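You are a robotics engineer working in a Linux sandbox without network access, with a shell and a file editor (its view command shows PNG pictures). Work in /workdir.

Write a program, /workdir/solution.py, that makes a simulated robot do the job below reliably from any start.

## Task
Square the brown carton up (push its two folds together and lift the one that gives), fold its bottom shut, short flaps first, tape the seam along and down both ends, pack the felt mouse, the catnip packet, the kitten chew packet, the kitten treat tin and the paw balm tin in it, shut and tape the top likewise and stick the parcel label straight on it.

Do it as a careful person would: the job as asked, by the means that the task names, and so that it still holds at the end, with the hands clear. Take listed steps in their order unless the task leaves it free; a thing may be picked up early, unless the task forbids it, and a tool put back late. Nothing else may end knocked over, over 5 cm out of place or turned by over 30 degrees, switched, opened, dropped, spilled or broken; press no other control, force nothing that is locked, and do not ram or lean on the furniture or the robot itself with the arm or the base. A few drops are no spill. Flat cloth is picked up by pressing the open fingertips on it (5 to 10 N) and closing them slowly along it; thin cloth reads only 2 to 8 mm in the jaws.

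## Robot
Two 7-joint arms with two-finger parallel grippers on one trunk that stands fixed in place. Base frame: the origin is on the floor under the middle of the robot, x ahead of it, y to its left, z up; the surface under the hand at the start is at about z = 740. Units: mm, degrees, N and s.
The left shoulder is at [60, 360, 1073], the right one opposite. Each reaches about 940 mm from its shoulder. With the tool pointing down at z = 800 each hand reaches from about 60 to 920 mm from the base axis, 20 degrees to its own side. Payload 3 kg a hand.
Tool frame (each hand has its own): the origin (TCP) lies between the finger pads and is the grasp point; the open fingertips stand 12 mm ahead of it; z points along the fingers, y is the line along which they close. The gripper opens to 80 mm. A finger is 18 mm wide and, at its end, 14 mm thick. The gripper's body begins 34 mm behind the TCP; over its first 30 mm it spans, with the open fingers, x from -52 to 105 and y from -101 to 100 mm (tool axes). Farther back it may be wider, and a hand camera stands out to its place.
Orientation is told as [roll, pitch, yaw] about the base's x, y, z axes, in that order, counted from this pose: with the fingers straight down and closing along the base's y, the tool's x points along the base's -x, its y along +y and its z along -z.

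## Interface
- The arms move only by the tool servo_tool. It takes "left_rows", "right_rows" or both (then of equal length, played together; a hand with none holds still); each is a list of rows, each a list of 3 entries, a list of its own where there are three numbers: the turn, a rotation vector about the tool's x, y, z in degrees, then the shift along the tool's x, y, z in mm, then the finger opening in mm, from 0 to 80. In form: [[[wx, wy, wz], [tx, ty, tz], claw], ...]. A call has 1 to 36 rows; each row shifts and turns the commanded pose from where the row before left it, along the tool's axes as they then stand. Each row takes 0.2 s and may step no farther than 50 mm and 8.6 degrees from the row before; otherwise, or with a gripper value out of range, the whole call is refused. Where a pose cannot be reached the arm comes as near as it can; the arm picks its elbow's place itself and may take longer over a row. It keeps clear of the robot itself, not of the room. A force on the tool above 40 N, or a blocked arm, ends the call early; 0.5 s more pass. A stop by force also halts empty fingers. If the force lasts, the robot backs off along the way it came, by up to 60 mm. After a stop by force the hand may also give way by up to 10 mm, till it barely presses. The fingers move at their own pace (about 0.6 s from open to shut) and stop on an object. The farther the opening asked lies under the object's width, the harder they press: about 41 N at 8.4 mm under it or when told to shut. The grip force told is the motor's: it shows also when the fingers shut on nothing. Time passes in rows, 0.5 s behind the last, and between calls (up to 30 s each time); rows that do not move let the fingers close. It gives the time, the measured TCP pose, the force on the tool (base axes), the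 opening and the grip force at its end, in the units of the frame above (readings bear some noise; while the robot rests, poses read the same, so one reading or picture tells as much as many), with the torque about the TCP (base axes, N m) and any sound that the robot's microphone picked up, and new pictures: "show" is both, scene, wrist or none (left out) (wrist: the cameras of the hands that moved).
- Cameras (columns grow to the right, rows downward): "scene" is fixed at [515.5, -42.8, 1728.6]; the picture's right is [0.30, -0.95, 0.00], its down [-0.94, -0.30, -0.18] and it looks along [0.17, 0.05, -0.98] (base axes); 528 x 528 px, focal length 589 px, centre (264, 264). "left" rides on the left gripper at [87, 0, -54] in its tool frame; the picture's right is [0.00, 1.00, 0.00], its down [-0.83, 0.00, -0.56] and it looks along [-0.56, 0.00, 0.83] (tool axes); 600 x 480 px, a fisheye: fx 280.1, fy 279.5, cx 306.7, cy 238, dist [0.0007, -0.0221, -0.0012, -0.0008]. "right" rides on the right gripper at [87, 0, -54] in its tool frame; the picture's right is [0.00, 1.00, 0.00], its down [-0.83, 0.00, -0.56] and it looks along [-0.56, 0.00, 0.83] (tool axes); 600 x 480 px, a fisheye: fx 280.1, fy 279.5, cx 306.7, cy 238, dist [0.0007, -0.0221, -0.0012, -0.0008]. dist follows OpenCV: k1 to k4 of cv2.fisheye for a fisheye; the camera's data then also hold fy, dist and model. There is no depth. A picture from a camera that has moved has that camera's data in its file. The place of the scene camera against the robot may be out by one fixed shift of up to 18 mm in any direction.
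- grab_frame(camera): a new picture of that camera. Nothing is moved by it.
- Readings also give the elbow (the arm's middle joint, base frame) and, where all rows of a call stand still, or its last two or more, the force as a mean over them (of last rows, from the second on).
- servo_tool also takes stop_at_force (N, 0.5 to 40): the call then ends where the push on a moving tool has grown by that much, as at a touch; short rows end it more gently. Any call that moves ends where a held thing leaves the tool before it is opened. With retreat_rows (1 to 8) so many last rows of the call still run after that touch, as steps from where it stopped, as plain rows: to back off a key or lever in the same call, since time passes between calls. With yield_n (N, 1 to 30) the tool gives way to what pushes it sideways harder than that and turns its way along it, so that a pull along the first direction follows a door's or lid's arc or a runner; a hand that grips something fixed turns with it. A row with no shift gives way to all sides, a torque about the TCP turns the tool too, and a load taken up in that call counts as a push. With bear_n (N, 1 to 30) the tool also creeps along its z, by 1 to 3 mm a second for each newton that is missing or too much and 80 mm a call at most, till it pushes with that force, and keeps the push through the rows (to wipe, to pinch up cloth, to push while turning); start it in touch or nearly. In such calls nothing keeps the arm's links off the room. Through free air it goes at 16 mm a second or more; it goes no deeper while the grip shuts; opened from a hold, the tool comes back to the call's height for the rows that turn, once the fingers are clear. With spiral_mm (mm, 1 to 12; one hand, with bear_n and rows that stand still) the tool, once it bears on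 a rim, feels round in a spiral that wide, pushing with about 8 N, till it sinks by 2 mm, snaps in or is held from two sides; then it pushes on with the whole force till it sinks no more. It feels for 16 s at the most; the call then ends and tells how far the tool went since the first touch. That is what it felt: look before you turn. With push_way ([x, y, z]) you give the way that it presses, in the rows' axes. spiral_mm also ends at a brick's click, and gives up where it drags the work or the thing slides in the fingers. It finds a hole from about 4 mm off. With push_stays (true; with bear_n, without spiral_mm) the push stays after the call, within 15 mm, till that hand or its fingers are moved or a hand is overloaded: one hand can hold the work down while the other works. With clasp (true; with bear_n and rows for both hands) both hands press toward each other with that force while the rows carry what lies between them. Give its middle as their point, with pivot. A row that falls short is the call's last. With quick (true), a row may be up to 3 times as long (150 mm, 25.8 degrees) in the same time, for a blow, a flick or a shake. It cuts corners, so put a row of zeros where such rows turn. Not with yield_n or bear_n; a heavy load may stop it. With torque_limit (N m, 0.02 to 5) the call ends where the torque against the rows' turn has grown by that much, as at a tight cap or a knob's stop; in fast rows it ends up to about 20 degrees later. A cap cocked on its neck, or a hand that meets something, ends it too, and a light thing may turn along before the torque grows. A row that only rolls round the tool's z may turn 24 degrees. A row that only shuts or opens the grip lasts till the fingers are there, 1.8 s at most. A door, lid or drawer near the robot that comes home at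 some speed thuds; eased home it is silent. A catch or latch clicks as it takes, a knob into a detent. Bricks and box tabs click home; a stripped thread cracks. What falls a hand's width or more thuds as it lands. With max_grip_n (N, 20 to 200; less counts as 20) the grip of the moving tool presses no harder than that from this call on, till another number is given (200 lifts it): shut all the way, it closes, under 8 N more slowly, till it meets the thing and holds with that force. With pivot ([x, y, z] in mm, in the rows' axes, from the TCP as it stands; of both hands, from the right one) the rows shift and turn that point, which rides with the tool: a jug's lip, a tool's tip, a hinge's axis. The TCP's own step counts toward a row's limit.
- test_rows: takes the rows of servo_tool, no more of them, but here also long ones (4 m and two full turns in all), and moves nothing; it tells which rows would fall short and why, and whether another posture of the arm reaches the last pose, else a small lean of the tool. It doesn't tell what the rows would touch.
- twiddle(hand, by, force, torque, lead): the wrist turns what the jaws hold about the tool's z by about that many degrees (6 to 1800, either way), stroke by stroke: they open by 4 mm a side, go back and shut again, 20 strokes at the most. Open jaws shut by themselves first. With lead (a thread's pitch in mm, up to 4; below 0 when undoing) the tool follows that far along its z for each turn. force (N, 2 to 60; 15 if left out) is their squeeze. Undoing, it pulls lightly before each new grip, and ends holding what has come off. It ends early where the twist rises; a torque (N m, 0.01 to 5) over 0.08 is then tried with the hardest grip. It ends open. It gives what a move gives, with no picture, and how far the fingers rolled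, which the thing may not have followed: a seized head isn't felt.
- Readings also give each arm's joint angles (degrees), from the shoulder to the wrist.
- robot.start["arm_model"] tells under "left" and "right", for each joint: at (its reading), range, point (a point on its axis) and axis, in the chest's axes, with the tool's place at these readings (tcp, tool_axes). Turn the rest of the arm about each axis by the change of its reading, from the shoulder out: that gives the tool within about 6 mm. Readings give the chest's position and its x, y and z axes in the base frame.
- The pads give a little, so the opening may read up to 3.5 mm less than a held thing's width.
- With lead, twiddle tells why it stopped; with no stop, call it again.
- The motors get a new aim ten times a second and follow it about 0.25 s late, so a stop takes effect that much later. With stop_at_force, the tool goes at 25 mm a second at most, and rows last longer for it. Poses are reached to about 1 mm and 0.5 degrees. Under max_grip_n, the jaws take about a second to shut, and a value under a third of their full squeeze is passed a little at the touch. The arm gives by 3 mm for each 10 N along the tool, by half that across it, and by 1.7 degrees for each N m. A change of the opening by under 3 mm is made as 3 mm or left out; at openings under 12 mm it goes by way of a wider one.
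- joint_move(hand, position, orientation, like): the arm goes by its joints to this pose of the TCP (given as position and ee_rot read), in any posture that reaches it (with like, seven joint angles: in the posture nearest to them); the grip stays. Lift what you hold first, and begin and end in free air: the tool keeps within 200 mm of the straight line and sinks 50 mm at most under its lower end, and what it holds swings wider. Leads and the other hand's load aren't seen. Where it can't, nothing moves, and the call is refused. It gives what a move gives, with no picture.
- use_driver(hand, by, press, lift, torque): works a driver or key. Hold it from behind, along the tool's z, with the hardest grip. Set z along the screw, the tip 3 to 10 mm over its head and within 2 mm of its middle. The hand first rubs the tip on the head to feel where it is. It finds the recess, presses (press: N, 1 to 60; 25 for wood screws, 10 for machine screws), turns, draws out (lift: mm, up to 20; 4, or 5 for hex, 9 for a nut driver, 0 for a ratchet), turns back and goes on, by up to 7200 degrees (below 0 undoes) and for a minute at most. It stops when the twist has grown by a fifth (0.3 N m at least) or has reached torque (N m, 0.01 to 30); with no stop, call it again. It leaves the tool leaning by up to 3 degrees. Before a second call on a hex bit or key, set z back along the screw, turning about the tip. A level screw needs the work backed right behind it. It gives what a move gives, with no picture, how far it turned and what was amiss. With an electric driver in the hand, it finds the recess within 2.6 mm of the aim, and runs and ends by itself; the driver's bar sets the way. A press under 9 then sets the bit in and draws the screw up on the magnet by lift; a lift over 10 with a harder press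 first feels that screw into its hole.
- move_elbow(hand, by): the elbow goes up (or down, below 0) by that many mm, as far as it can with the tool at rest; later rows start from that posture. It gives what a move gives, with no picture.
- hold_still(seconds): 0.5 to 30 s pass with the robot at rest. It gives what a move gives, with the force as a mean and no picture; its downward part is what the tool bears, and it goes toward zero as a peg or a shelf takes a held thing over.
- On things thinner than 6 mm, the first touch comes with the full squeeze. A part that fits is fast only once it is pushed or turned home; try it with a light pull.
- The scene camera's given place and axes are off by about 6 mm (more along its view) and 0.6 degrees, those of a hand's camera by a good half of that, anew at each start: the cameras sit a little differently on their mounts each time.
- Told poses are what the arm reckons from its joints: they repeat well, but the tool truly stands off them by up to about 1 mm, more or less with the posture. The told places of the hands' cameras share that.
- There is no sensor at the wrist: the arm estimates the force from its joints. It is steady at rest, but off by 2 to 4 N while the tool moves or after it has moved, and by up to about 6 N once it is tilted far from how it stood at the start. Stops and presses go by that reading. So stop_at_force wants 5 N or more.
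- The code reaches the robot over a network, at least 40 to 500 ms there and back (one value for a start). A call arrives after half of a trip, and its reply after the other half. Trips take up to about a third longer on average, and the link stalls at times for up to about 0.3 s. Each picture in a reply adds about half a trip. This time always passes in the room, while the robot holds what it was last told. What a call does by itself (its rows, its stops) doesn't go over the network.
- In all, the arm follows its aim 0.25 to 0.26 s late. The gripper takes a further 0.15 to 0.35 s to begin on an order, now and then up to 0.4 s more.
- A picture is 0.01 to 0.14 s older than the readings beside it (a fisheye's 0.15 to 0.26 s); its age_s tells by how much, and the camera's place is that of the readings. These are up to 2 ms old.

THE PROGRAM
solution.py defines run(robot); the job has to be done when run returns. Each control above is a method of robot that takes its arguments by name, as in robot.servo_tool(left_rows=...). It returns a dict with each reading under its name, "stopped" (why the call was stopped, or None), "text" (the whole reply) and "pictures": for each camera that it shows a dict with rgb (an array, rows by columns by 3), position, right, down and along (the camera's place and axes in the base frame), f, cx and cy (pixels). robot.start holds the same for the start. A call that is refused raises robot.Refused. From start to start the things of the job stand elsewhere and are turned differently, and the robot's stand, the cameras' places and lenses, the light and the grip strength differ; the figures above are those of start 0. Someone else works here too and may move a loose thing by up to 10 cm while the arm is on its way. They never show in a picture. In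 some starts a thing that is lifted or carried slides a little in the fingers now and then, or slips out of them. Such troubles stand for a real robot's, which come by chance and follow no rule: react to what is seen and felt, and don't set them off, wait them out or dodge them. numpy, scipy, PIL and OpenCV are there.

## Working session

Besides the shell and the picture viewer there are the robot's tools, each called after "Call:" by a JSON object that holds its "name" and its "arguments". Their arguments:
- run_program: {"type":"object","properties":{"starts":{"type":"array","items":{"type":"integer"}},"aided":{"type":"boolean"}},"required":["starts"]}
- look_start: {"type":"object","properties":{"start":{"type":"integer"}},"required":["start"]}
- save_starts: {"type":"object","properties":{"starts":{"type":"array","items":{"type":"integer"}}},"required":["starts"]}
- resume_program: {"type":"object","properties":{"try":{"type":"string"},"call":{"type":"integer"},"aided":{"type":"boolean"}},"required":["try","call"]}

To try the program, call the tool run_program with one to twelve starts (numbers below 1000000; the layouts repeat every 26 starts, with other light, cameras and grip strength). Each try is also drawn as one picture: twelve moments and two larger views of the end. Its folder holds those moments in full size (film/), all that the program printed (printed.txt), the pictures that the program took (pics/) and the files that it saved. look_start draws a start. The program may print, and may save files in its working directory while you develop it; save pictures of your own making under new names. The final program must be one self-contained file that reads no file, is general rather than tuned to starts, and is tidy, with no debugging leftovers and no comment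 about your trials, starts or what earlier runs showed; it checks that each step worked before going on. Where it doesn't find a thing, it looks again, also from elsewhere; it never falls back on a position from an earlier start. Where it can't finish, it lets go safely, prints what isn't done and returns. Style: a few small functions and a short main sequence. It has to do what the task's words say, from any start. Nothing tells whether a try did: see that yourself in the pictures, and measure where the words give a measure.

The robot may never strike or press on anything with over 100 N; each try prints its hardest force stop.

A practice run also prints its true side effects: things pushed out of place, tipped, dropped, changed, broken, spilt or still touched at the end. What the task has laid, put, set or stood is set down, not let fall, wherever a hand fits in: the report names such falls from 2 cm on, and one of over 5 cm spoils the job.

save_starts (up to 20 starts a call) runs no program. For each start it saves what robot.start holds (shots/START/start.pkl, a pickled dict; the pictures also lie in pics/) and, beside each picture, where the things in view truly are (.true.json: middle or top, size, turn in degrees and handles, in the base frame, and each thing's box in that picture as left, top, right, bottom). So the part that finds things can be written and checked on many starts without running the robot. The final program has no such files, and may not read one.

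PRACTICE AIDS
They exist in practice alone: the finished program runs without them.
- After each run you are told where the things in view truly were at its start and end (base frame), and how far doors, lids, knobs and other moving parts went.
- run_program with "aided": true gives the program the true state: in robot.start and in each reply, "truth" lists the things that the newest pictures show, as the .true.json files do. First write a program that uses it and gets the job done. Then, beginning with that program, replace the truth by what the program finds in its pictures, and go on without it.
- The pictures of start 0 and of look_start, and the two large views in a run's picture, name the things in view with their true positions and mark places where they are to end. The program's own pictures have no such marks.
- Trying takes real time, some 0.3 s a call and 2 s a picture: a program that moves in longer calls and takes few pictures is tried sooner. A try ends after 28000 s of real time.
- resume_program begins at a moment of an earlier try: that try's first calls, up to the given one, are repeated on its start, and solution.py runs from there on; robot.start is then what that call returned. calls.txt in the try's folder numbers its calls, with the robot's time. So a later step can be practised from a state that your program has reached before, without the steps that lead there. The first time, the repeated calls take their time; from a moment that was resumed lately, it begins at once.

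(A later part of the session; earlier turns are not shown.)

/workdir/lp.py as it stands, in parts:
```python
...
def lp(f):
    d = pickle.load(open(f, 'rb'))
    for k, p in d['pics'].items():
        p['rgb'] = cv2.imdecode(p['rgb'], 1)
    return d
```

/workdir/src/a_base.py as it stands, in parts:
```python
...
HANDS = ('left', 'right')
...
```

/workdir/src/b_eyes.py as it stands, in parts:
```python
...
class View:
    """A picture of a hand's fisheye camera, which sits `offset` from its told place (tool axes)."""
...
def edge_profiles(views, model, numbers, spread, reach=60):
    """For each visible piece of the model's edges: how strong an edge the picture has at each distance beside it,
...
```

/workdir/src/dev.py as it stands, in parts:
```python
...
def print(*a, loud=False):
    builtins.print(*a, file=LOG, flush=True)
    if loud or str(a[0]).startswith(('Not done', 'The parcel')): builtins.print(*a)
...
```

```bash
cd /workdir && cat src/d_tape.py src/e_pack.py
```

```text
# The tape gun. Its frame lies in its roller: x toward the nose, y toward the roll.
GUN_GRIP = hand((-186, 33.5, -9), X * sin(12) - Z * cos(12), -X)
GUN_WEIGHT, GIVE = 3.0, 0.3
BLUE = ((-1.2, 0.56), (-0.42, 1.2))
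OVER_GUN = hand((700, -430, 1000))


def gun_model(x, y, yaw):
    gun = level(x, y, 779, yaw)
    edges, blocks = solid((gun @ shift(-229.5, 34.5), (64, 10, 13)))
    return np.vstack([edges, ring(gun @ shift(-102.5, 59, 24), 55), ring(gun @ shift(-102.5, 59, 25), 37.5), ring(gun @ shift(2.5, 1, 26), 12)]), blocks


def see_gun(arms):
    def finder(views):
        hubs = [patch for patch in views[0].patches(BLUE, 803) if 55 < patch[4] <= patch[3] < 95]
        guesses = [spot(level(*hub[:2], 0, yaw) @ shift(105, -58)) for hub in hubs[:2] for yaw in range(-60, 61, 10)]
        found, quality = best_fit(views, gun_model, guesses, (5, 7, 4)) if guesses else (None, 0)
        QUALITY[0] = quality  # DEV
        return level(*found[:2], 779, found[2]) if quality > 0.2 else None

    return find(arms, 'tape gun', finder, ('right',))


def take_gun(arms):
    arms.travel('right', OVER_GUN, 55)
    gun = home_in(see_gun(arms), lambda gun: arms.go(right=shift(z=110) @ gun @ GUN_GRIP), lambda _: see_gun(arms))
    arms.go(right=shift(z=50) @ gun @ GUN_GRIP)
    arms.move(15, right=gun @ GUN_GRIP)
    if not 18 < arms.jaws('right', 0, grip=200) < 26:
        raise Trouble('the tape gun is not in the fingers')
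    arms.nudge(10, right=60 * Z)
    arms.nudge(right=230 * Z)


def put_gun_back(arms, gun):
    grip = gun @ GUN_GRIP
    arms.move(right=shift(z=280) @ grip)
    arms.move(right=shift(z=25) @ grip)
    arms.move(3, feel=7, right=shift(z=-2) @ grip)
    arms.jaws('right', 55)
    arms.nudge(right=150 * Z)


def tape_seam(arms, box):
    """Start on the far wall, roll along the seam and down the near wall, and tear the tape off."""
    end = HALF_L + CARD / 2

    def roller(x, z, pitch, y=0):
        return box @ shift(x, y, CARD / 2 + z) @ turn(Y, 90 - pitch) @ turn(X, 90) @ GUN_GRIP

    def to(*keys, step=5):
        """Lead the roller through the keys, and tell by how much it is held back from the last."""
        arms.heard = ''
        arms.move(step, right=[roller(*key) for key in keys])
        back = (inverse(box) @ (arms.pose('right') - arms.aim['right']) @ inverse(GUN_GRIP))[:3, 3]
        print('  roller', np.array(keys[-1]), back, 'F', arms.force('right'), arms.last['right_moment'], 'w', arms.width('right'), arms.heard[6:], np.round(arms.last['right_joint angles']).astype(int)[[3, 6]])  # DEV
        return back

    def roll_on_top(stops, z):
        for x in stops:
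            to((x, z, 0), step=8)
            push = (arms.force('right')[2] + GUN_WEIGHT + (arms.pose('right') - arms.aim['right'])[2, 3] / GIVE) / 2
            z += np.clip((11 - push) * -GIVE, -3.5, 2)
        return z

    def roll_on_wall(side, pitch, z, last):
        """Press till the arm gives or the gun begins to prise the jaws open, and keep that up while rolling."""
        x, width = end + 18, arms.width('right')
        free = to((side * x, z, pitch))[0]
        while side * (last - z) > 0:
            back = side * (to((side * x, z, pitch), step=4)[0] - free)
            firm = back > 2.8 or arms.width('right') > width + 0.5
            x, z = x - np.clip(3.8 - back, 0, 1 if firm else 2.5), z + side * (7 if firm else 0.5)
            if x < end - 8:
                raise Trouble("the roller does not meet the carton's end")
        to((side * x, last, pitch), step=4)
        return x

    arms.go(right=[roller(150, 90, 0), roller(150, 10, -46), roller(138, -38, -46)])
    x = roll_on_wall(1, -46, -38, -9)
    to((x + 4, 0, -46), (x + 3, 11, -46), (end, 17, -40), (end - 6, 17, -5))
    z = roll_on_top([end - 10] * 3 + [70, 32], 11)
    arms.nudge(10, left=30 * Z)
    arms.go(left=[box @ hand((-60, 110, 70)), box @ hand((30, 230, 110), -Z, Y)])
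    top = roll_on_top([-10, -60, -end + 6], z)
    to((-end + 2, top + 6, 10), (-end - 8, top + 5, 30), (-end - 18, 10, 52), (-end - 22, -2, 52), (-end - 22, -14, 52))
    hold = box @ hand((62, 0, CARD / 2), -Z, Y, TIP)
    arms.go(left=[shift(z=60) @ hold, shift(z=8) @ hold])
    arms.touch('left', 20, 4.5)
    show(arms, 'hold')  # DEV
    roll_on_wall(-1, 52, -15, -42)
    to((-end - 35, -42, 52), (-end - 48, -10, 35, -20), (-end - 48, 35, 10, -105), step=25)
    arms.nudge(20, left=50 * Z)
    arms.go(left=box @ hand((30, 230, 110), -Z, Y))
    arms.go(right=roller(-60, 90, 0, -180))


def bare_places(arms, box):
    """Look at both ends of the carton; gives its frame and the parts of the seam that have no tape."""
    def taped(view, points, aside):
        tone = [sample(view.tone, view.project(apply(box, points + y * Y))) for y in (-aside, aside, -55, 55)]
        yellow = [part[:, 1] - part[:, 2] for part in tone]
        print('    tape', np.minimum(*yellow[:2]) - np.minimum(*yellow[2:]) * 1)  # DEV
        return (np.minimum(*yellow[:2]) - np.minimum(*yellow[2:]) > 0.2).all()

    arms.travel('left', box @ hand((-110, 0, 70), -Z, -X), 80)
    arms.travel('right', box @ hand((110, 0, 70), -Z, X), 80)
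    box, bare = see_box(arms, box, SHUT, HANDS).frame, []
    for h, end, name in (('left', -1, 'near'), ('right', 1, 'far')):
        view = look(arms, h)
        if not taped(view, grid(end * np.arange(0, 101, 20), (0,), (CARD / 2,)), 9):
            bare.append('the %s half of the seam' % name)
        if not taped(view, grid((end * (HALF_L + CARD / 2),), (0,), (-12, -22, -32)), 5):
            bare.append('the %s end' % name)
    return box, bare


def shut_and_tape(arms, work):
    carton, work.carton = work.carton, work.carton._replace(flaps=(OPEN, *PART_SHUT, SHUT))
    box = slide_to_place(arms, shut_flaps(arms, carton))
    work.carton = work.carton._replace(frame=box, skew=None)
    take_gun(arms)
    tape_seam(arms, box)
    put_gun_back(arms, work.gun)
    box, bare = bare_places(arms, box)
    work.carton = work.carton._replace(frame=box)
    if bare:
        raise Trouble('there is no tape on ' + ' and '.join(bare))


# The goods. A thing's frame lies in the middle of its top, x along its length.
Good = namedtuple('Good', 'name tint length width height grip_along grip_depth squeeze row pitch lean push_to')
GOODS = (Good('felt mouse', ((0.1, 0.33), (0.4, 0.68)), 68, 28, 25, 0, 8, 28, -1, 0, 0, 58),
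         Good('catnip packet', ((-1.2, -0.6), (-0.42, 0.15)), 84, 44, 32, 8, 3, 4, -1, 0, 26, -58),
         Good('kitten chew packet', ((0.2, -0.7), (0.6, -0.1)), 74, 50, 34, 7, 3, 4, -1, 8, 0, 0),
         Good('kitten treat tin', ((0.05, 0.7), (0.35, 1.4)), 50, 50, 42, 3, 3, 5, 1, 12, 24, -52),
         Good('paw balm tin', ((-0.25, -2), (0.16, -0.45)), 42, 42, 28, 3, 3, 5, 1, 12, 0, 0))
BOARD, FLOOR = 750.0, -84.5
OVER_GOODS = hand((760, 250, 990))


def good_block(good, top):
    return top @ shift(z=-good.height / 2), np.array([good.length, good.width, good.height]) / 2


def spot_good(views, good):
    """The frame of a thing that lies beside the carton. The mouse has no edges and is told by its colour alone."""
    def model(x, y, yaw):
        top = level(x, y, BOARD + good.height, yaw)
        if good.length == good.width:
            return np.vstack([ring(top, good.width / 2 + rim) for rim in (-2, 0.5)]), ()
        return solid(good_block(good, top))

    patches = [patch for patch in views[0].patches(good.tint, BOARD + 0.6 * good.height) if patch[3] < 130][:3]
    if 'mouse' in good.name:
        found = next((patch for patch in patches if 55 < patch[3] < 85 and 20 < patch[4] < 40), None)
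    elif patches:
        offsets = grid((-15, 0, 15), (-15, 0, 15), (0, 90)) if good.length > good.width else np.zeros((1, 3))
        found, quality = best_fit(views, model, np.vstack([around(patch[:3], offsets) for patch in patches]), (7, 7, 8))
        QUALITY[0] = quality  # DEV
        found = found if quality > 0.11 else None
    else:
        found = None
    return None if found is None else level(*found[:2], BOARD + good.height, found[2])


def clearance(pose, opening, blocks):
    """How near the hand comes to any of the blocks, each a frame and half sizes."""
    out = opening / 2 + 14
    points = np.vstack([grid((-9, 9), (-out, -out + 14, out - 14, out), (12, -10)), grid((-9, 9), (-out - 10, out + 10), (-20,)),
                        grid((-31, 0, 31), np.linspace(-102, 102, 13), (-34, -60, -90)), grid((-60, 74, 105), (-15, 15), (-41, -75)),
                        grid((-50, 0, 50), (-50, 0, 50), (-113, -160, -210))])
    gaps = [np.abs(apply(inverse(middle) @ pose, points)) - half for middle, half in blocks]
    return min((np.linalg.norm(np.maximum(gap, 0), axis=1) + np.minimum(gap.max(1), 0)).min() for gap in gaps)


def carton_blocks(box):
    return [(box, (114, 89, 93)), (box @ shift(0, 110, 55), (112, 24, 24))]


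def overreach(pose):
    """By how much the left wrist would lie too far from its shoulder."""
    arm = apply(inverse(pose), (60, 360, 1073)) + 207 * Z
    return max(0, np.hypot(arm[2], np.hypot(*arm[:2]) - 88) - 710)


def choose_grip(good, top, blocks):
    """The grip that is in reach, keeps the hand clear and is least askew."""
    def pose(yaw, askew, roll, pitch):
        return top @ turn(Z, yaw) @ shift(good.grip_along, 0, -good.grip_depth) @ turn(Z, askew) @ turn(X, roll) @ turn(Y, pitch) @ hand((0, 0, 0), -Z, X)

    def cost(angles):
        grip = pose(*angles)
        twist = abs((heading(grip) + 50) % 360 - 180)
        grazing = clearance(grip, good.width + 22, [(shift(z=BOARD - 500), (2000, 2000, 500))]) < 0
        return (10 * max(0, 7 - clearance(grip, good.width + 22, blocks)) + np.linalg.norm(angles[1:] - (0, 0, good.pitch)) + 200 * grazing
                + twist / 20 + 5 * max(0, twist - 150) + 10 * overreach(grip))

    if good.length == good.width:
        choices = grid(range(0, 360, 15), (0,), (-14, -7, 0, 7, 14), range(-36, 37, 6))
    else:
        choices = grid((0, 180), range(-30, 31, 10), range(-20, 21, 5), (-20, -10, 0, 12))
    print('   choice', min(choices, key=cost))  # DEV
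    return pose(*min(choices, key=cost))


def pick(arms, good, blocks):
    def see(_=None):
        return find(arms, good.name, lambda views: spot_good(views, good), ('left',))

    def hover(top):
        grip = choose_grip(good, top, blocks)
        arms.travel('left', shift(-1.3 * overreach(grip @ shift(z=-130))) @ grip @ shift(z=-130), good.width + 22)
        return grip

    grip = hover(home_in(see(), hover, see))
    arms.go(left=grip @ shift(z=-30))
    if arms.move(12, feel=10, left=grip):
        raise Trouble('the hand met something on its way to the ' + good.name)
    arms.jaws('left', good.width - good.squeeze, grip=20)
    print('   grip', arms.width('left'), arms.last['left_grip_force'])  # DEV
    if not arms.holds('left') or arms.width('left') > good.width + 6:
        raise Trouble('the %s is not well in the fingers' % good.name)
    arms.nudge(10, left=40 * Z)
    arms.nudge(left=(985 - arms.aim['left'][2, 3]) * Z + min(0, 790 - arms.aim['left'][0, 3]) * X)


def inside(box, good, height, lean=0.0, x=0.0):
    """The hand in a thing's row. It only fits into the carton lengthwise and in the middle, with its camera over the other row."""
    aside = np.interp(height, (12, 27, 36), (0, 4, 10))
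    tilt = turn(Y, lean) @ shift(z=-67) @ turn(X, good.row * good.pitch)
    return box @ shift(x, good.row * (22.5 + 0.85 * good.pitch) + aside, height + 67 * cos(lean)) @ tilt @ hand((0, 0, 0), -Z, -good.row * Y)


def put_in(arms, good, box):
    """Lower the thing till it stands, and let go. If it touches too soon, it is tried once more after a new look."""
    rest = FLOOR + max(26, (good.height - good.grip_depth) * cos(good.lean) + good.width / 2 * sin(good.lean))
    x = 0 if good.lean else 4
    arms.travel('left', inside(box, good, 150))
    for highest in (rest + 12, -10):
        box = confirm_box(arms, box, OPEN, ('left',))
        way = [inside(box, good, height) for height in (130, 60, 36, 27, 12, 0)]
        arms.go(left=way[0])
        if not arms.move(12, feel=8, left=way[1:] + [inside(box, good, max(-20, rest + 22), good.lean), inside(box, good, rest + 12, good.lean, x)]):
            arms.move(2, feel=5, left=inside(box, good, rest, good.lean, x))
        show(arms, 'rest %.1f' % (rest + box[2, 3]), ('left',), q=True)  # DEV
        if not arms.holds('left'):
            raise Trouble('the %s has slipped' % good.name)
        if (arms.pose('left') - box)[2, 3] < highest:
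            arms.jaws('left', good.width + 8)
            arms.move(20, left=inside(box, good, max(-20, rest + 26), good.lean))
            return box
        arms.move(15, left=[pose for pose in way[::-1] if pose[2, 3] > arms.aim['left'][2, 3]] + [inside(box, good, 150)])
        box = see_box(arms, box, OPEN, ('left',)).frame
    raise Trouble('the %s does not go into the carton' % good.name)


def make_room(arms, good, box):
    """Put the shut fingers down beside the thing, and push it to its end of the carton by opening them."""
    opening, (lean, first, last) = 2 * (abs(good.push_to) - 18), (26, 0, 4) if good.push_to > 0 else (0, 4, -4)
    arms.move(left=[(inside(box, good, -15, lean, first), 0)] * 2)
    if not arms.move(8, feel=8, left=inside(box, good, FLOOR + 29, lean, first)):
        arms.move(left=[(inside(box, good, FLOOR + 29, lean * (1 - part), first + (last - first) * part), part * opening) for part in np.linspace(0.1, 1, 10)])
        show(arms, 'swept', ('left',), q=True)  # DEV
        arms.move(left=(inside(box, good, FLOOR + 29), opening - 20))


def lies_in(arms, work, good):
    """Look into the carton, from the left hand's place above it, and tell whether the thing is there."""
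    work.carton = see_box(arms, work.carton.frame, OPEN, ('left',))._replace(skew=None)
    packed(arms, work.carton.frame)  # DEV
    patches = look(arms, 'left').patches(good.tint, RIM_UPRIGHT + FLOOR + good.height)
    places = [apply(inverse(work.carton.frame), (*patch[:2], 0))[:2] for patch in patches if patch[4] > 15]
    print('   in box', good.name, places, [patch[3:] for patch in patches])  # DEV
    return any((np.abs(place) < (110, 85)).all() for place in places)


def pack(good, arms, work):
    arms.go(right=hand((640, -480, 1080), -Z, -Y))
    if good in work.touched:
        arms.travel('left', inside(work.carton.frame, good, 150), 80)
        if lies_in(arms, work, good):
            return
    work.touched.add(good)
    arms.travel('left', OVER_GOODS, 80)
    views = [look(arms, 'left')]
    others = [(other, spot_good(views, other)) for other in GOODS if other not in work.touched]
    blocks = [good_block(*other) for other in others if other[1] is not None] + list(feeder_model(*spot(work.label))[1])
    pick(arms, good, blocks + carton_blocks(work.carton.frame))
    box = put_in(arms, good, work.carton.frame)
    if good.push_to:
        make_room(arms, good, box)
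    arms.move(20, left=[inside(box, good, height) for height in (-15, 0, 12, 27, 36, 60)])
    arms.move(left=inside(box, good, 150))
    if not lies_in(arms, work, good):
        raise Trouble('the %s is not in the carton' % good.name)
```

```bash
cd /workdir && cat src/f_label.py src/z_main.py && cat ed.py && cat k16.py && cat lp.py m.py
```

```text
# The label. Its frame lies in its middle, x toward the end that is not overhanging.
LABEL_HALF, LABEL_ROW = 57.0, -43.0
SLOPE = X * cos(50) - Z * sin(50)
OVER_FEEDER = hand((600, 290, 1000))
LABEL_FACE = grid(range(-15, 51, 5), range(-30, 31, 10), (0,))


def feeder_model(x, y, yaw):
    label = level(x, y, 825, yaw)
    return solid((label, (LABEL_HALF, 38, 0.01)), (label @ shift(32, 0, -39), (53, 60, 36)))


def see_label(arms):
    def finder(views):
        found = locate(views, feeder_model, [(600, 290, 0)], (20, 20, 5), 0.35)
        label = None if found is None else level(*found[:2], 825, found[2])
        return label if label is not None and views[0].pale(apply(label, LABEL_FACE)) else None

    return find(arms, 'label', finder, ('left',))


def take_label(arms, label):
    """Pinch the end that overhangs the feeder and peel the label off."""
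    pinch = label @ hand((9 - LABEL_HALF, 0, 10), SLOPE, Y)
    arms.jump('left', shift(-30, 0, 120) @ pinch, POSTURE['left label'])
    arms.go(left=(along(label, -40, 0, 20) @ pinch, 40))
    arms.go(step=8, left=along(label, -40) @ pinch)
    if arms.move(5, feel=8, left=pinch):
        raise Trouble('the hand met something on its way to the label')
    arms.move(left=[(pinch, 12)] * 3 + [(shift(z=3) @ pinch, 0)] * 3, grip=200)
    arms.jaws('left', 0)
    show(arms, 'pinch', ('left',))  # DEV
    arms.move(6, left=[along(label, x, 0, z) @ pinch for x, z in ((15, 40), (45, 95))])
    arms.go(left=shift(z=150) @ pinch)
    if look(arms, 'left').pale(apply(label, LABEL_FACE)):
        raise Trouble('the label has not come off its feeder')


def stick_label(arms, box):
    """Lay the hanging label on the front flap from its far end, hold it there while the fingers come off the glue, and press it on."""
    def held(angle, chord=99, rise=0):
        return box @ hand((LABEL_HALF + 5 - chord * cos(angle), LABEL_ROW + 1, CARD / 2 + rise + chord * sin(angle)), SLOPE, Y, TIP)

    def presser(x, z, lean=0):
        return box @ hand((x, LABEL_ROW, CARD / 2 + z), -Z * cos(lean) - X * sin(lean), X, (9, 0, 12))

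    arms.go(left=[held(61, 102, 70), held(61, 102, 15)])
    arms.move(3, left=held(61, 102, -2))
    arms.move(5, left=[held(angle) for angle in (55, 48, 40, 32, 25, 18, 12)])
    arms.travel('right', box @ hand((130, -130, 130), -Z, X), 44)
    arms.go(right=[presser(90, 60, 25), presser(50, 8, 25)])
    arms.touch('right', 20, 2)
    depth = (arms.aim['right'] - presser(50, 0, 25))[2, 3]
    show(arms, 'held %.1f' % depth, q=True)  # DEV
    arms.jaws('left', 14)
    arms.move(3, left=along(box, -30) @ arms.aim['left'])
    arms.go(left=[along(box, -30, y, z) @ arms.aim['left'] for y, z in ((0, 60), (330, 150))])
    arms.nudge(right=15 * Z)
    arms.move(6, right=[presser(x, z) for x in np.linspace(58, -40, 7) for z in (8, 8, 3, depth, depth, depth, 8, 8)])
    show(arms, 'dabbed', q=True)  # DEV
    arms.go(right=box @ hand((60, -43, 130), -Z, X))


def check_label(arms, box):
    def model(x, y, yaw):
        return solid((level(x, y, box[2, 3] + CARD, yaw), (LABEL_HALF, 38, 0.01)))

    label = find(arms, 'label on the carton', lambda views: locate(views, model, [spot(box @ shift(y=LABEL_ROW))], (10, 10, 4), 0.35), ('right',))
    x, y, yaw = spot(inverse(see_box(arms, box, SHUT, ('right',)).frame) @ level(*label[:2], 0, label[2]))
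    print('   label at', x, y, yaw)  # DEV
    if abs(yaw) > 6 or np.hypot(x, y - LABEL_ROW) > 25:
        raise Trouble('the label sits askew on the carton')


def label_box(arms, work):
    arms.travel('right', hand((680, -400, 1000), -Z, -Y), 80)
    arms.travel('left', OVER_FEEDER, 80)
    take_label(arms, see_label(arms))
    arms.travel('right', work.carton.frame @ hand((110, -20, 110), -Z, X))
    box = confirm_box(arms, work.carton.frame, SHUT, ('right',))
    arms.travel('right', hand((680, -400, 1000), -Z, -Y))
    stick_label(arms, box)
    peek(arms, 'labelled', ('right',))  # DEV
    check_label(arms, box)


def survey(arms, work):
    """Calibrate the cameras, and find the label and the tape gun."""
    arms.go(**{h: (frame((*arms.aim[h][:2, 3], 1060), arms.aim[h][:3, :3]), 80) for h in HANDS})
    first = {h: calibrate(arms, h) for h in HANDS}
    arms.go(left=OVER_FEEDER, right=OVER_GUN)
    for h in HANDS:
        arms.camera_offset[h] = max(first[h], calibrate(arms, h), key=lambda found: found[1])[0]
    print('  cal', arms.camera_offset)  # DEV
    work.label, work.gun = see_label(arms), see_gun(arms)


def raise_hand(arms, h):
    back = arms.aim[h] @ shift(z=-50 * (not arms.holds(h)))
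    arms.go(20, **{h: [back, shift(z=max(0, 1080 - back[2, 3])) @ back]})


def draw_back(arms, work):
    """Take the load off the hands, set down what they hold and bring them up to either side."""
    arms.aim = {h: arms.pose(h) for h in HANDS}
    with suppress(Trouble):
        arms.nudge(3, **{h: 12 * unit(arms.force(h)) if np.linalg.norm(arms.force(h)) > 5 else 0 * Z for h in HANDS})
    for h in sorted(HANDS, key=lambda h: (arms.holds(h), -arms.aim[h][2, 3])):
        with suppress(Trouble):
            if arms.holds(h) and h == 'right':
                raise_hand(arms, h)
                put_gun_back(arms, work.gun)
            elif arms.holds(h):
                arms.move(5, feel=6, left=shift(z=TABLE + 14 - arms.aim[h][2, 3]) @ arms.aim[h])
            if arms.holds(h) or arms.claw[h] < 1:
                arms.jaws(h, min(80, arms.width(h) + 14))
        with suppress(Trouble):
            raise_hand(arms, h)
        with suppress(Trouble):
            arms.jump(h, hand((600, 380 if h == 'left' else -380, 1100)), POSTURE['down'])


def insist(arms, work, name, step):
    """Do a step; after a mishap the hands draw back and it starts anew from what they then see."""
    for _ in range(4):
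        try:
            step(arms, work)
            return True
        except Trouble as why:
            fail(arms, why)  # DEV
            print('While trying to %s: %s.' % (name, why))
            draw_back(arms, work)
    return False


def run(robot):
    arms, work = Arms(robot), SimpleNamespace(touched=set())
    steps = [('look round', survey),
             ('square the carton up', square_up),
             ('stand it bottom up', stand_bottom_up),
             ('shut and tape its bottom', shut_and_tape),
             ('lay it over', lay_on_end_wall),
             ('stand it upright', stand_upright),
             *[('pack the ' + good.name, partial(pack, good)) for good in GOODS],
             ('shut and tape its top', shut_and_tape),
             ('stick the label on', label_box)]
    while steps and insist(arms, work, *steps[0]):
        steps.pop(0)
    if steps:
        print('Not done: %s.' % ', '.join(name for name, _ in steps))
    else:
        draw_back(arms, work)
        print('The parcel is done.')
def sub(f,a,b):
    f='src/'+f+'.py'; s=open(f).read(); assert s.count(a)==1,(f,a,s.count(a)); open(f,'w').write(s.replace(a,b))
def cut(f,a,b,new):
    f='src/'+f+'.py'; s=open(f).read(); i=s.index(a); j=s.index(b,i+1) if b else len(s); open(f,'w').write(s[:i]+new+s[j:])
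for f in 'a_base b_eyes c_carton e_pack f_label'.split(): exec(open('src/%s.py'%f).read())
import pickle
np.set_printoptions(precision=0, suppress=True)
L=pickle.load(open('layouts.pkl','rb'))
def blk(e): return (level(*e['centre'], e['yaw']), np.array(e['size'])/2)
for s in sorted(L):
    T=L[s]; c=T.get('brown carton')
    if not c or 'size' not in c: print(s,'none'); continue
    wall=level(*c['centre'][:2], TABLE, c['yaw'] + 90)
    b=T['goods board']['centre']; label=level(b[0]-117,b[1]+42,825,0)
    left = -152 - apply(inverse(label) @ wall, grid((-39, 39), (110,), (0,)))[:, 1].max()
    if left<25: wall=shift(y=left-25)@wall
    B={'treat':[(level(b[0]+136,b[1]-62,771,a),(23,10,21)) for a in (0,45,90,135)],'balm':[(level(b[0]+56,b[1]-40,764,0),(21,21,14))],'mouse':[(level(b[0]-30,b[1]-82,762,0),(50,14,13))],'feeder':feeder_model(*spot(label))[1]}
    out=[]
    for lean in (0,5):
        p=fold_fingers(wall,0,0,-4,lean,-15)['left']
        out.append(' '.join('%s %3.0f'%(k,clearance(p,50,v)) for k,v in B.items()))
    print(s,np.array(spot(wall)),b[:2],'room %3.0f'%left,' | '.join(out))
import pickle, cv2, numpy as np, glob
def lp(f):
    d = pickle.load(open(f, 'rb'))
    for k, p in d['pics'].items():
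        p['rgb'] = cv2.imdecode(p['rgb'], 1)
    return d
#!/usr/bin/env python3
# m.py cols scale files...  (file may carry :x0,y0,x1,y1 crop) -> v/a.png
import sys,cv2,numpy as np,os
out='v/a.png'
a=sys.argv[1:]
if a[0].endswith('.png'): out=a.pop(0)
cols=int(a[0]); sc=float(a[1]); ims=[]
for f in a[2:]:
    crop=None
    if ':' in f: f,c=f.split(':'); crop=list(map(int,c.split(',')))
    im=cv2.imread(f)
    if im is None: print('missing',f); continue
    if crop: im=im[crop[1]:crop[3],crop[0]:crop[2]]
    im=cv2.resize(im,None,fx=sc,fy=sc,interpolation=cv2.INTER_AREA if sc<1 else cv2.INTER_CUBIC)
    cv2.putText(im,os.path.basename(f)[:-4],(4,14),0,0.45,(0,0,0),3);cv2.putText(im,os.path.basename(f)[:-4],(4,14),0,0.45,(0,255,255),1)
    ims.append(im)
H=max(i.shape[0] for i in ims);W=max(i.shape[1] for i in ims)
ims=[cv2.copyMakeBorder(i,0,H-i.shape[0],0,W-i.shape[1],0) for i in ims]
while len(ims)%cols: ims.append(np.zeros_like(ims[0]))
cv2.imwrite(out,np.vstack([np.hstack(ims[i:i+cols]) for i in range(0,len(ims),cols)]))
```

```bash
cd /workdir && ls runs | tail -8 && grep -v "^  roller\|^    tape" runs/076_start42/log.txt | head -60 | cut -c1-220; python3 k16.py
```

```text
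074_start39
074_start40
074_start41
075_start104
076_start104
076_start31
076_start32
076_start42
  cal {'left': array([-8. ,  0.6,  3.8]), 'right': array([ 3.8, -0.6, -6.5])}
SEE 1 #7 t=6 label [631.5 248.5   0.1] q0.41 err [-1.5  1.5]
SEE 2 #8 t=6 tape gun [ 855.8 -499.3   -5.8] q0.32 err [-2.9  0.1]
   tube search 2 (array([724.3, -45.5,   5.1,  88.3]), np.float64(0.18598453941522866))
SEE 3 #11 t=13 lying carton [724.3 -45.5   5.1  88.3] q0.19 err [ 3.3 -0.5  0.1]
   room 29 25 2
   tube search 2 (array([718. , -44.7,   5.4,  88. ]), np.float64(0.13566728511945128))
   tube search 10 (array([718. , -44.7,   5.4,  88. ]), np.float64(0.13566728511945128))
   tube search 22 (array([718. , -44.7,   5.4,  88. ]), np.float64(0.13566728511945128))
   tube search 38 (array([718. , -44.7,   5.4,  88. ]), np.float64(0.13566728511945128))
   tube search 55 (array([718. , -44.7,   5.4,  88. ]), np.float64(0.13566728511945128))
   tube search 72 (array([718. , -44.7,   5.4,  88. ]), np.float64(0.13566728511945128))
SEE 4 #14 t=35 lying carton [718.  -44.7   5.4  88. ] q0.14 err [-3.   0.3  0.4]
   room 28 25 1
seat 4.0 #17 t=72 l[706.4  78.1 768.5] F[ 0.2 -0.8 -1.4] w50
seat 1.5 #19 t=75 l[706.2  75.8 768.2] F[ 0.2  0.9 -0.4] w50
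seat 7.0 #21 t=78 l[706.2  78.4 768.4] F[-0.7  0.7 -0.5] w50
seat -1.0 #23 t=82 l[707.1  73.1 759. ] F[-0.4  0.3  1.3] w50
FAILED #23 t=82 the fingers do not get down beside the carton's fold | seat_fingers:574 < bend_creases:581 < square_up:600
end #23 t=82 l[707.1  73.1 759. ] F[-0.4  0.3  1.3] w50 q[ 14  53  12  87  -9  39 -58] r[ 745.9 -335.   804.7] F[2.2 0.3 1.1] w50 q[  3  45   2  93 -23  44 -74]
SEE 5 #26 t=82 failed None q0.00 err 
While trying to square the carton up: the fingers do not get down beside the carton's fold.
   tube search 2 (array([724.2, -45. ,   4.8,  88. ]), np.float64(0.17931116566158814))
SEE 6 #34 t=104 lying carton [724.2 -45.    4.8  88. ] q0.18 err [ 3.2 -0.  -0.2]
   room 29 25 2
   tube search 2 (array([719.3, -45.1,   5. ,  88.3]), np.float64(0.13730725673760125))
   tube search 10 (array([719.3, -45.1,   5. ,  88.3]), np.float64(0.13730725673760125))
   tube search 22 (array([719.3, -45.1,   5. ,  88.3]), np.float64(0.13730725673760125))
   tube search 38 (array([719.3, -45.1,   5. ,  88.3]), np.float64(0.13730725673760125))
   tube search 55 (array([719.3, -45.1,   5. ,  88.3]), np.float64(0.13730725673760125))
   tube search 72 (array([719.3, -45.1,   5. ,  88.3]), np.float64(0.13730725673760125))
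SEE 7 #37 t=125 lying carton [719.3 -45.1   5.   88.3] q0.14 err [-1.7 -0.1  0. ]
   room 29 25 2
seat 4.0 #40 t=162 l[708.7  76.5 765.5] F[-0.7 -2.2  0.3] w50
seat 1.5 #42 t=164 l[708.5  76.4 767.2] F[-0.1 -0.4 -0.9] w50
seat 7.0 #44 t=167 l[708.   79.3 767.3] F[-0.9 -0.6 -0.7] w50
seat -1.0 #46 t=172 l[708.9  73.1 758.8] F[-0.4  1.2  1.1] w50
FAILED #46 t=172 the fingers do not get down beside the carton's fold | seat_fingers:574 < bend_creases:581 < square_up:600
end #46 t=172 l[708.9  73.1 758.8] F[-0.4  1.2  1.1] w50 q[ 14  53  12  87  -9  39 -58] r[ 744.6 -334.3  805. ] F[ 0.7 -0.2  1.3] w50 q[  4  45   1  93 -23  45 -74]
SEE 8 #49 t=172 failed None q0.00 err 
While trying to square the carton up: the fingers do not get down beside the carton's fold.
   tube search 2 (array([724.5, -45.8,   4.5,  88.2]), np.float64(0.17964670695441154))
SEE 9 #57 t=193 lying carton [724.5 -45.8   4.5  88.2] q0.18 err [ 2.5  0.2 -0.5]
   room 30 25 3
   tube search 2 (array([719.8, -45.9,   4.4,  88. ]), np.float64(0.13999966818321655))
   tube search 10 (array([719.8, -45.9,   4.4,  88. ]), np.float64(0.13999966818321655))
   tube search 22 (array([719.8, -45.9,   4.4,  88. ]), np.float64(0.13999966818321655))
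   tube search 38 (array([719.8, -45.9,   4.4,  88. ]), np.float64(0.13999966818321655))
   tube search 55 (array([719.8, -45.9,   4.4,  88. ]), np.float64(0.13999966818321655))
   tube search 72 (array([719.8, -45.9,   4.4,  88. ]), np.float64(0.13999966818321655))
SEE 10 #60 t=214 lying carton [719.8 -45.9   4.4  88. ] q0.14 err [-2.2  0.1 -0.6]
   room 30 24 3
seat 4.0 #63 t=250 l[710.5  77.2 766.1] F[ 0.8 -2.7  0.2] w50
seat 1.5 #65 t=254 l[710.2  74.5 762.9] F[-0.7 -2.2 -3.2] w50
seat 7.0 #67 t=257 l[710.5  80.9 768.8] F[ 0.2 -0.6 -0.9] w50
seat -1.0 #69 t=261 l[711.6  72.5 759.1] F[0.2 0.8 0.9] w50
FAILED #69 t=261 the fingers do not get down beside the carton's fold | seat_fingers:574 < bend_creases:581 < square_up:600
end #69 t=261 l[711.6  72.5 759.1] F[0.2 0.8 0.9] w50 q[ 13  54  12  86  -8  40 -59] r[ 742.1 -335.3  804.8] F[ 1.5 -0.7  1.6] w50 q[  3  44   1  94 -23  44 -73]
SEE 11 #72 t=261 failed None q0.00 err 
While trying to square the carton up: the fingers do not get down beside the carton's fold.
0 [666. -18.   0.] [700.0, 255.0] room  53 treat  65 balm  57 mouse  20 feeder  27 | treat  62 balm  54 mouse  13 feeder  20
1 [667.  25. -20.] [700.0, 305.0] room  53 treat  54 balm  18 mouse  14 feeder  76 | treat  52 balm   8 mouse  10 feeder  75
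2 [713. -44. -18.] [704.0, 208.0] room  24 treat  23 balm  17 mouse  13 feeder  56 | treat  24 balm   7 mouse  10 feeder  50
3 [673. -16.   7.] [700.0, 255.0] room  47 treat  67 balm  46 mouse  19 feeder  25 | treat  65 balm  42 mouse  13 feeder  18
4 [627. -23.  34.] [700.0, 255.0] room  55 treat 169 balm 109 mouse  13 feeder  75 | treat 170 balm 110 mouse  10 feeder  70
5 [714. -48.   9.] [756.0, 208.0] room  31 treat  80 balm  29 mouse  13 feeder  10 | treat  80 balm  24 mouse  10 feeder   4
6 [720.   2. -15.] [700.0, 255.0] room  27 treat  25 balm  17 mouse  13 feeder  60 | treat  26 balm   7 mouse  10 feeder  54
7 [706.  19.  -5.] [700.0, 305.0] room  63 treat  56 balm  17 mouse  20 feeder  58 | treat  53 balm   7 mouse  13 feeder  54
8 [739.  27. -21.] [750.0, 305.0] room  51 treat  28 balm  17 mouse  13 feeder  80 | treat  27 balm   7 mouse  10 feeder  74
9 [729.  42. -14.] [750.0, 305.0] room  37 treat  54 balm  17 mouse  13 feeder  55 | treat  50 balm   7 mouse  10 feeder  55
10 [628. -12. -12.] [700.0, 255.0] room  41 treat  84 balm  48 mouse  19 feeder  23 | treat  81 balm  45 mouse  13 feeder  16
11 [705. -51. -12.] [700.0, 205.0] room  30 treat  38 balm  17 mouse  13 feeder  66 | treat  35 balm   7 mouse  10 feeder  60
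12 [636. -48. -18.] [700.0, 205.0] room  26 treat  70 balm  22 mouse  13 feeder  28 | treat  66 balm  15 mouse  10 feeder  27
13 [ 694. -104.   -9.] [706.0, 210.0] room  89 treat  77 balm  35 mouse  20 feeder  80 | treat  75 balm  27 mouse  10 feeder  74
14 [632. -19.  15.] [700.0, 255.0] room  48 treat 125 balm  59 mouse  14 feeder  32 | treat 125 balm  57 mouse  10 feeder  25
15 [639. -89.  12.] [700.0, 205.0] room  68 treat 117 balm  68 mouse  22 feeder  50 | treat 117 balm  65 mouse  15 feeder  43
16 none
17 [705. -65. -10.] [750.0, 205.0] room  45 treat  67 balm  31 mouse  18 feeder  28 | treat  64 balm  26 mouse  13 feeder  22Traceback (most recent call last):
  File "/workdir/k16.py", line 10, in <module>
    b=T['goods board']['centre']; label=level(b[0]-117,b[1]+42,825,0)
      ~^^^^^^^^^^^^^^^
KeyError: 'goods board'
```

```bash
cd /workdir && grep -n "pinch\|label" runs/076_start32/log.txt | cut -c1-220 | tail -20; grep -n "pinch" runs/07[0-5]*/log.txt | cut -c1-200
```

```text
2:SEE 1 #7 t=5 label [582.4 297.5  -0.3] q0.45 err [-0.6  0.5]
184:SEE 52 #417 t=913 label [582.5 297.4  -0.3] q0.46 err [-0.5  0.4]
185:pinch #423 t=928 l[534.9 298.2 840.8] F[0.6 2.9 6.8] w8
187:FAILED #424 t=930 stopped in row 5 (left hand): the held thing left the tool; the commanded pose is now the  | move:147 < take_label:1139 < label_box:1184
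190:While trying to stick the label on: stopped in row 5 (left hand): the held thing left the tool; the commanded pose is now the measured one.
191:SEE 54 #436 t=953 label [583.  297.1  -0.1] q0.46 err [-1.   0.1]
192:pinch #442 t=967 l[535.9 297.3 840.6] F[0.6 1.8 6. ] w7
196:peek labelled [ 582.  -113.6  -18.    -2. ] (array([ -0.2, -41.5,   0.7]), np.float64(0.0), 0) l F[-4.1 -0.3 -3.2] w13.8 r F[ 0.2 -0.8 -0.4] w44.0
197:SEE 56 #464 t=1028 labelled None q0.00 err 
198:SEE 57 #465 t=1028 label on the carton [ 570.4 -152.9  -17.8] q0.48 err [1.4 0.1]
200:   label at 0.7385438588646593 -41.307548115626794 0.18490211691982575
runs/071_start28/log.txt:158:pinch #371 t=860 l[539.5 250.8 841.5] F[ 0.9  0.1 12.7] w6
runs/071_start30/log.txt:164:pinch #386 t=810 l[537.1 298.2 842. ] F[ 1.5 -1.7 13.9] w7
runs/074_start41/log.txt:169:pinch #393 t=771 l[537.5 246.5 840.9] F[5.1 2.8 6.9] w6
```

```bash
cd /workdir && head -22 runs/076_start104/log.txt | cut -c1-200; cat ev.py | head -30; ls runs/076_start104/*.pkl | head -8
```

```text
  cal {'left': array([-1.1, -0.2,  1.5]), 'right': array([-5.9, -1. ,  7.7])}
SEE 1 #7 t=6 label [582.4 296.8  -0.3] q0.45 err [-0.6 -0.2]
SEE 2 #8 t=6 tape gun [ 889.1 -459.    16.9] q0.31 err [-1.  -0.8]
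   tube search 2 (array([666.1, -18. ,  -0.6,  88. ]), np.float64(0.19149185813694664))
SEE 3 #11 t=13 lying carton [666.1 -18.   -0.6  88. ] q0.19 err [ 0.1  0.  -0.6]
   room 52 77 20
   tube search 2 (array([664. , -17.9,   0.1,  87.5]), np.float64(0.1284842428362186))
   tube search 10 (array([664. , -17.9,   0.1,  87.5]), np.float64(0.1284842428362186))
   tube search 22 (array([664. , -17.9,   0.1,  87.5]), np.float64(0.1284842428362186))
   tube search 38 (array([664. , -17.9,   0.1,  87.5]), np.float64(0.1284842428362186))
   tube search 55 (array([664. , -17.9,   0.1,  87.5]), np.float64(0.1284842428362186))
   tube search 72 (array([633.8,  99.4,  43.8,  11.1]), np.float64(0.17429165678143405))
SEE 4 #14 t=34 lying carton [633.8  99.4  43.8  11.1] q0.17 err [-32.2 117.4  43.8]
   room -61 333 -93
FAILED #17 t=77 the hand met nothing where it should have | touch:170 < draw_aside:532 < reach_folds:556 < square_up:600
end #17 t=77 l[585.  150.8 900.4] F[ 2.1 -1.4  0.3] w50 q[ 10  17  12 124  -5  40 -21] r[ 679.3 -330.1 1020.7] F[-1.4  1.6 -0.3] w50 q[ -2  15   6 107  -2  58 -86]
SEE 5 #20 t=77 failed None q0.00 err 
While trying to square the carton up: the hand met nothing where it should have.
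   tube search 2 (array([669.4, -18.8,  -0.1,  88.1]), np.float64(0.19316617329580268))
SEE 6 #28 t=93 lying carton [669.4 -18.8  -0.1  88.1] q0.19 err [ 3.4 -0.8 -0.1]
   room 53 75 21
   tube search 2 (array([663.4, -17.7,  -0.2,  87.7]), np.float64(0.13389347277254757))
import sys
for f in ('a_base','b_eyes'): exec(open('src/%s.py'%f).read())
from lp import *
import vis, time
np.set_printoptions(precision=1, suppress=True, linewidth=200)
def draw(view, model, numbers, crop=None, sc=1, col=(0,255,0), im=None):
    if im is None: im=cv2.resize(view.lens['rgb'],None,fx=sc,fy=sc,interpolation=cv2.INTER_CUBIC)
    edges,blocks=model(*numbers)
    for a,b in edges:
        P=a+np.linspace(0,1,int(np.linalg.norm(b-a)/(4/sc))+2)[:,None]*(b-a)
        for p in view.project(P)[view.sees(P,blocks)]:
            x,y=((p+.5)*sc-.5).round().astype(int); im[y:y+1+(sc<1.5),x:x+1+(sc<1.5)]=col
    if crop: im=im[int(crop[1]*sc):int(crop[3]*sc),int(crop[0]*sc):int(crop[2]*sc)]
    return im
CARD, FLAP, HALF_L, HALF_W, DEEP = 3.6, 86.5, 111.8, 86.8, 91.0
def calib(V):
    r=[fit([v],lambda *n:(apply(v.tool,pads(*n)[0]),()),(0,0,0),(5,5,5)) for v in V]
    return max(r,key=lambda a:a[1])[0]
def tbox(T):
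    """true x, y, yaw, skew, rim, flaps of a standing carton"""
    c=T['brown carton']; yaw=(c['yaw']+90)%180-90; F=level(*c['centre'],yaw)
    W={k.split()[2]:apply(inverse(F),e['centre']) for k,e in T.items() if k.endswith('wall')}
    if 'back' in W: sk=np.degrees(np.arcsin(W['back'][0]/170)); 
    elif W: w=next(iter(W.values())); sk=np.degrees(np.arcsin((w[0]-np.sign(w[0])*111.8)/85))
    else: sk=0
    mid=apply(F,(85*sin(sk),85*cos(sk)+1.8,0))
    return np.array([*mid[:2],yaw,sk]),c['centre'][2]+45.5
def tflaps(T):
    return {''.join(w[0] for w in k.split()[2:4]):int(e['now']) for k,e in T.items() if k.endswith('flap') and 'now' in e}
runs/076_start104/v001_label.pkl
runs/076_start104/v002_gun.pkl
runs/076_start104/v003_carton.pkl
runs/076_start104/v004_carton.pkl
runs/076_start104/v005_failed.pkl
runs/076_start104/v006_carton.pkl
runs/076_start104/v007_carton.pkl
runs/076_start104/v008_failed.pkl
```

```bash
cd /workdir && cat > k17.py <<'E'
for f in 'a_base b_eyes c_carton'.split(): exec(open('src/%s.py'%f).read())
from lp import *
QUALITY=[0]
np.set_printoptions(precision=1, suppress=True, linewidth=200)
for f,cases in (('runs/076_start104/v004_carton.pkl',[(664,-17.9,0.1,87.5),(633.8,99.4,43.8,11.1)]),('runs/076_start104/v003_carton.pkl',[(666.1,-18,-0.6,88)])):
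    d=lp(f); V=[View(d['pics'][h],d['poses'][h],d['offset'][h]) for h in HANDS]
    for c in cases:
        print(c,[len(edge_profiles([v],tube_model,np.array(c,float),np.ones(4))[0]) for v in V])
for f in sorted(glob.glob('runs/076_start3[12]/v00[5-7]*.pkl')):
    d=lp(f)
    if d['tag']!='lying carton': continue
    V=[View(d['pics'][h],d['poses'][h],d['offset'][h]) for h in HANDS]
    print(f,d['found'],[len(edge_profiles([v],tube_model,np.array(d['found'],float),np.ones(4))[0]) for v in V])
E
python3 k17.py
```

```text
(664, -17.9, 0.1, 87.5) [231, 148]
(633.8, 99.4, 43.8, 11.1) [7, 0]
(666.1, -18, -0.6, 88) [273, 259]
runs/076_start31/v005_carton.pkl [ 659.2 -137.7    0.2   16.2] [318, 190]
runs/076_start31/v006_carton.pkl [ 659.8 -140.     0.1   15.3] [318, 193]
runs/076_start32/v005_carton.pkl [657.1 -99.3  -0.4  16.3] [321, 210]
runs/076_start32/v006_carton.pkl [657.4 -99.9  -0.2  15.9] [322, 212]
```

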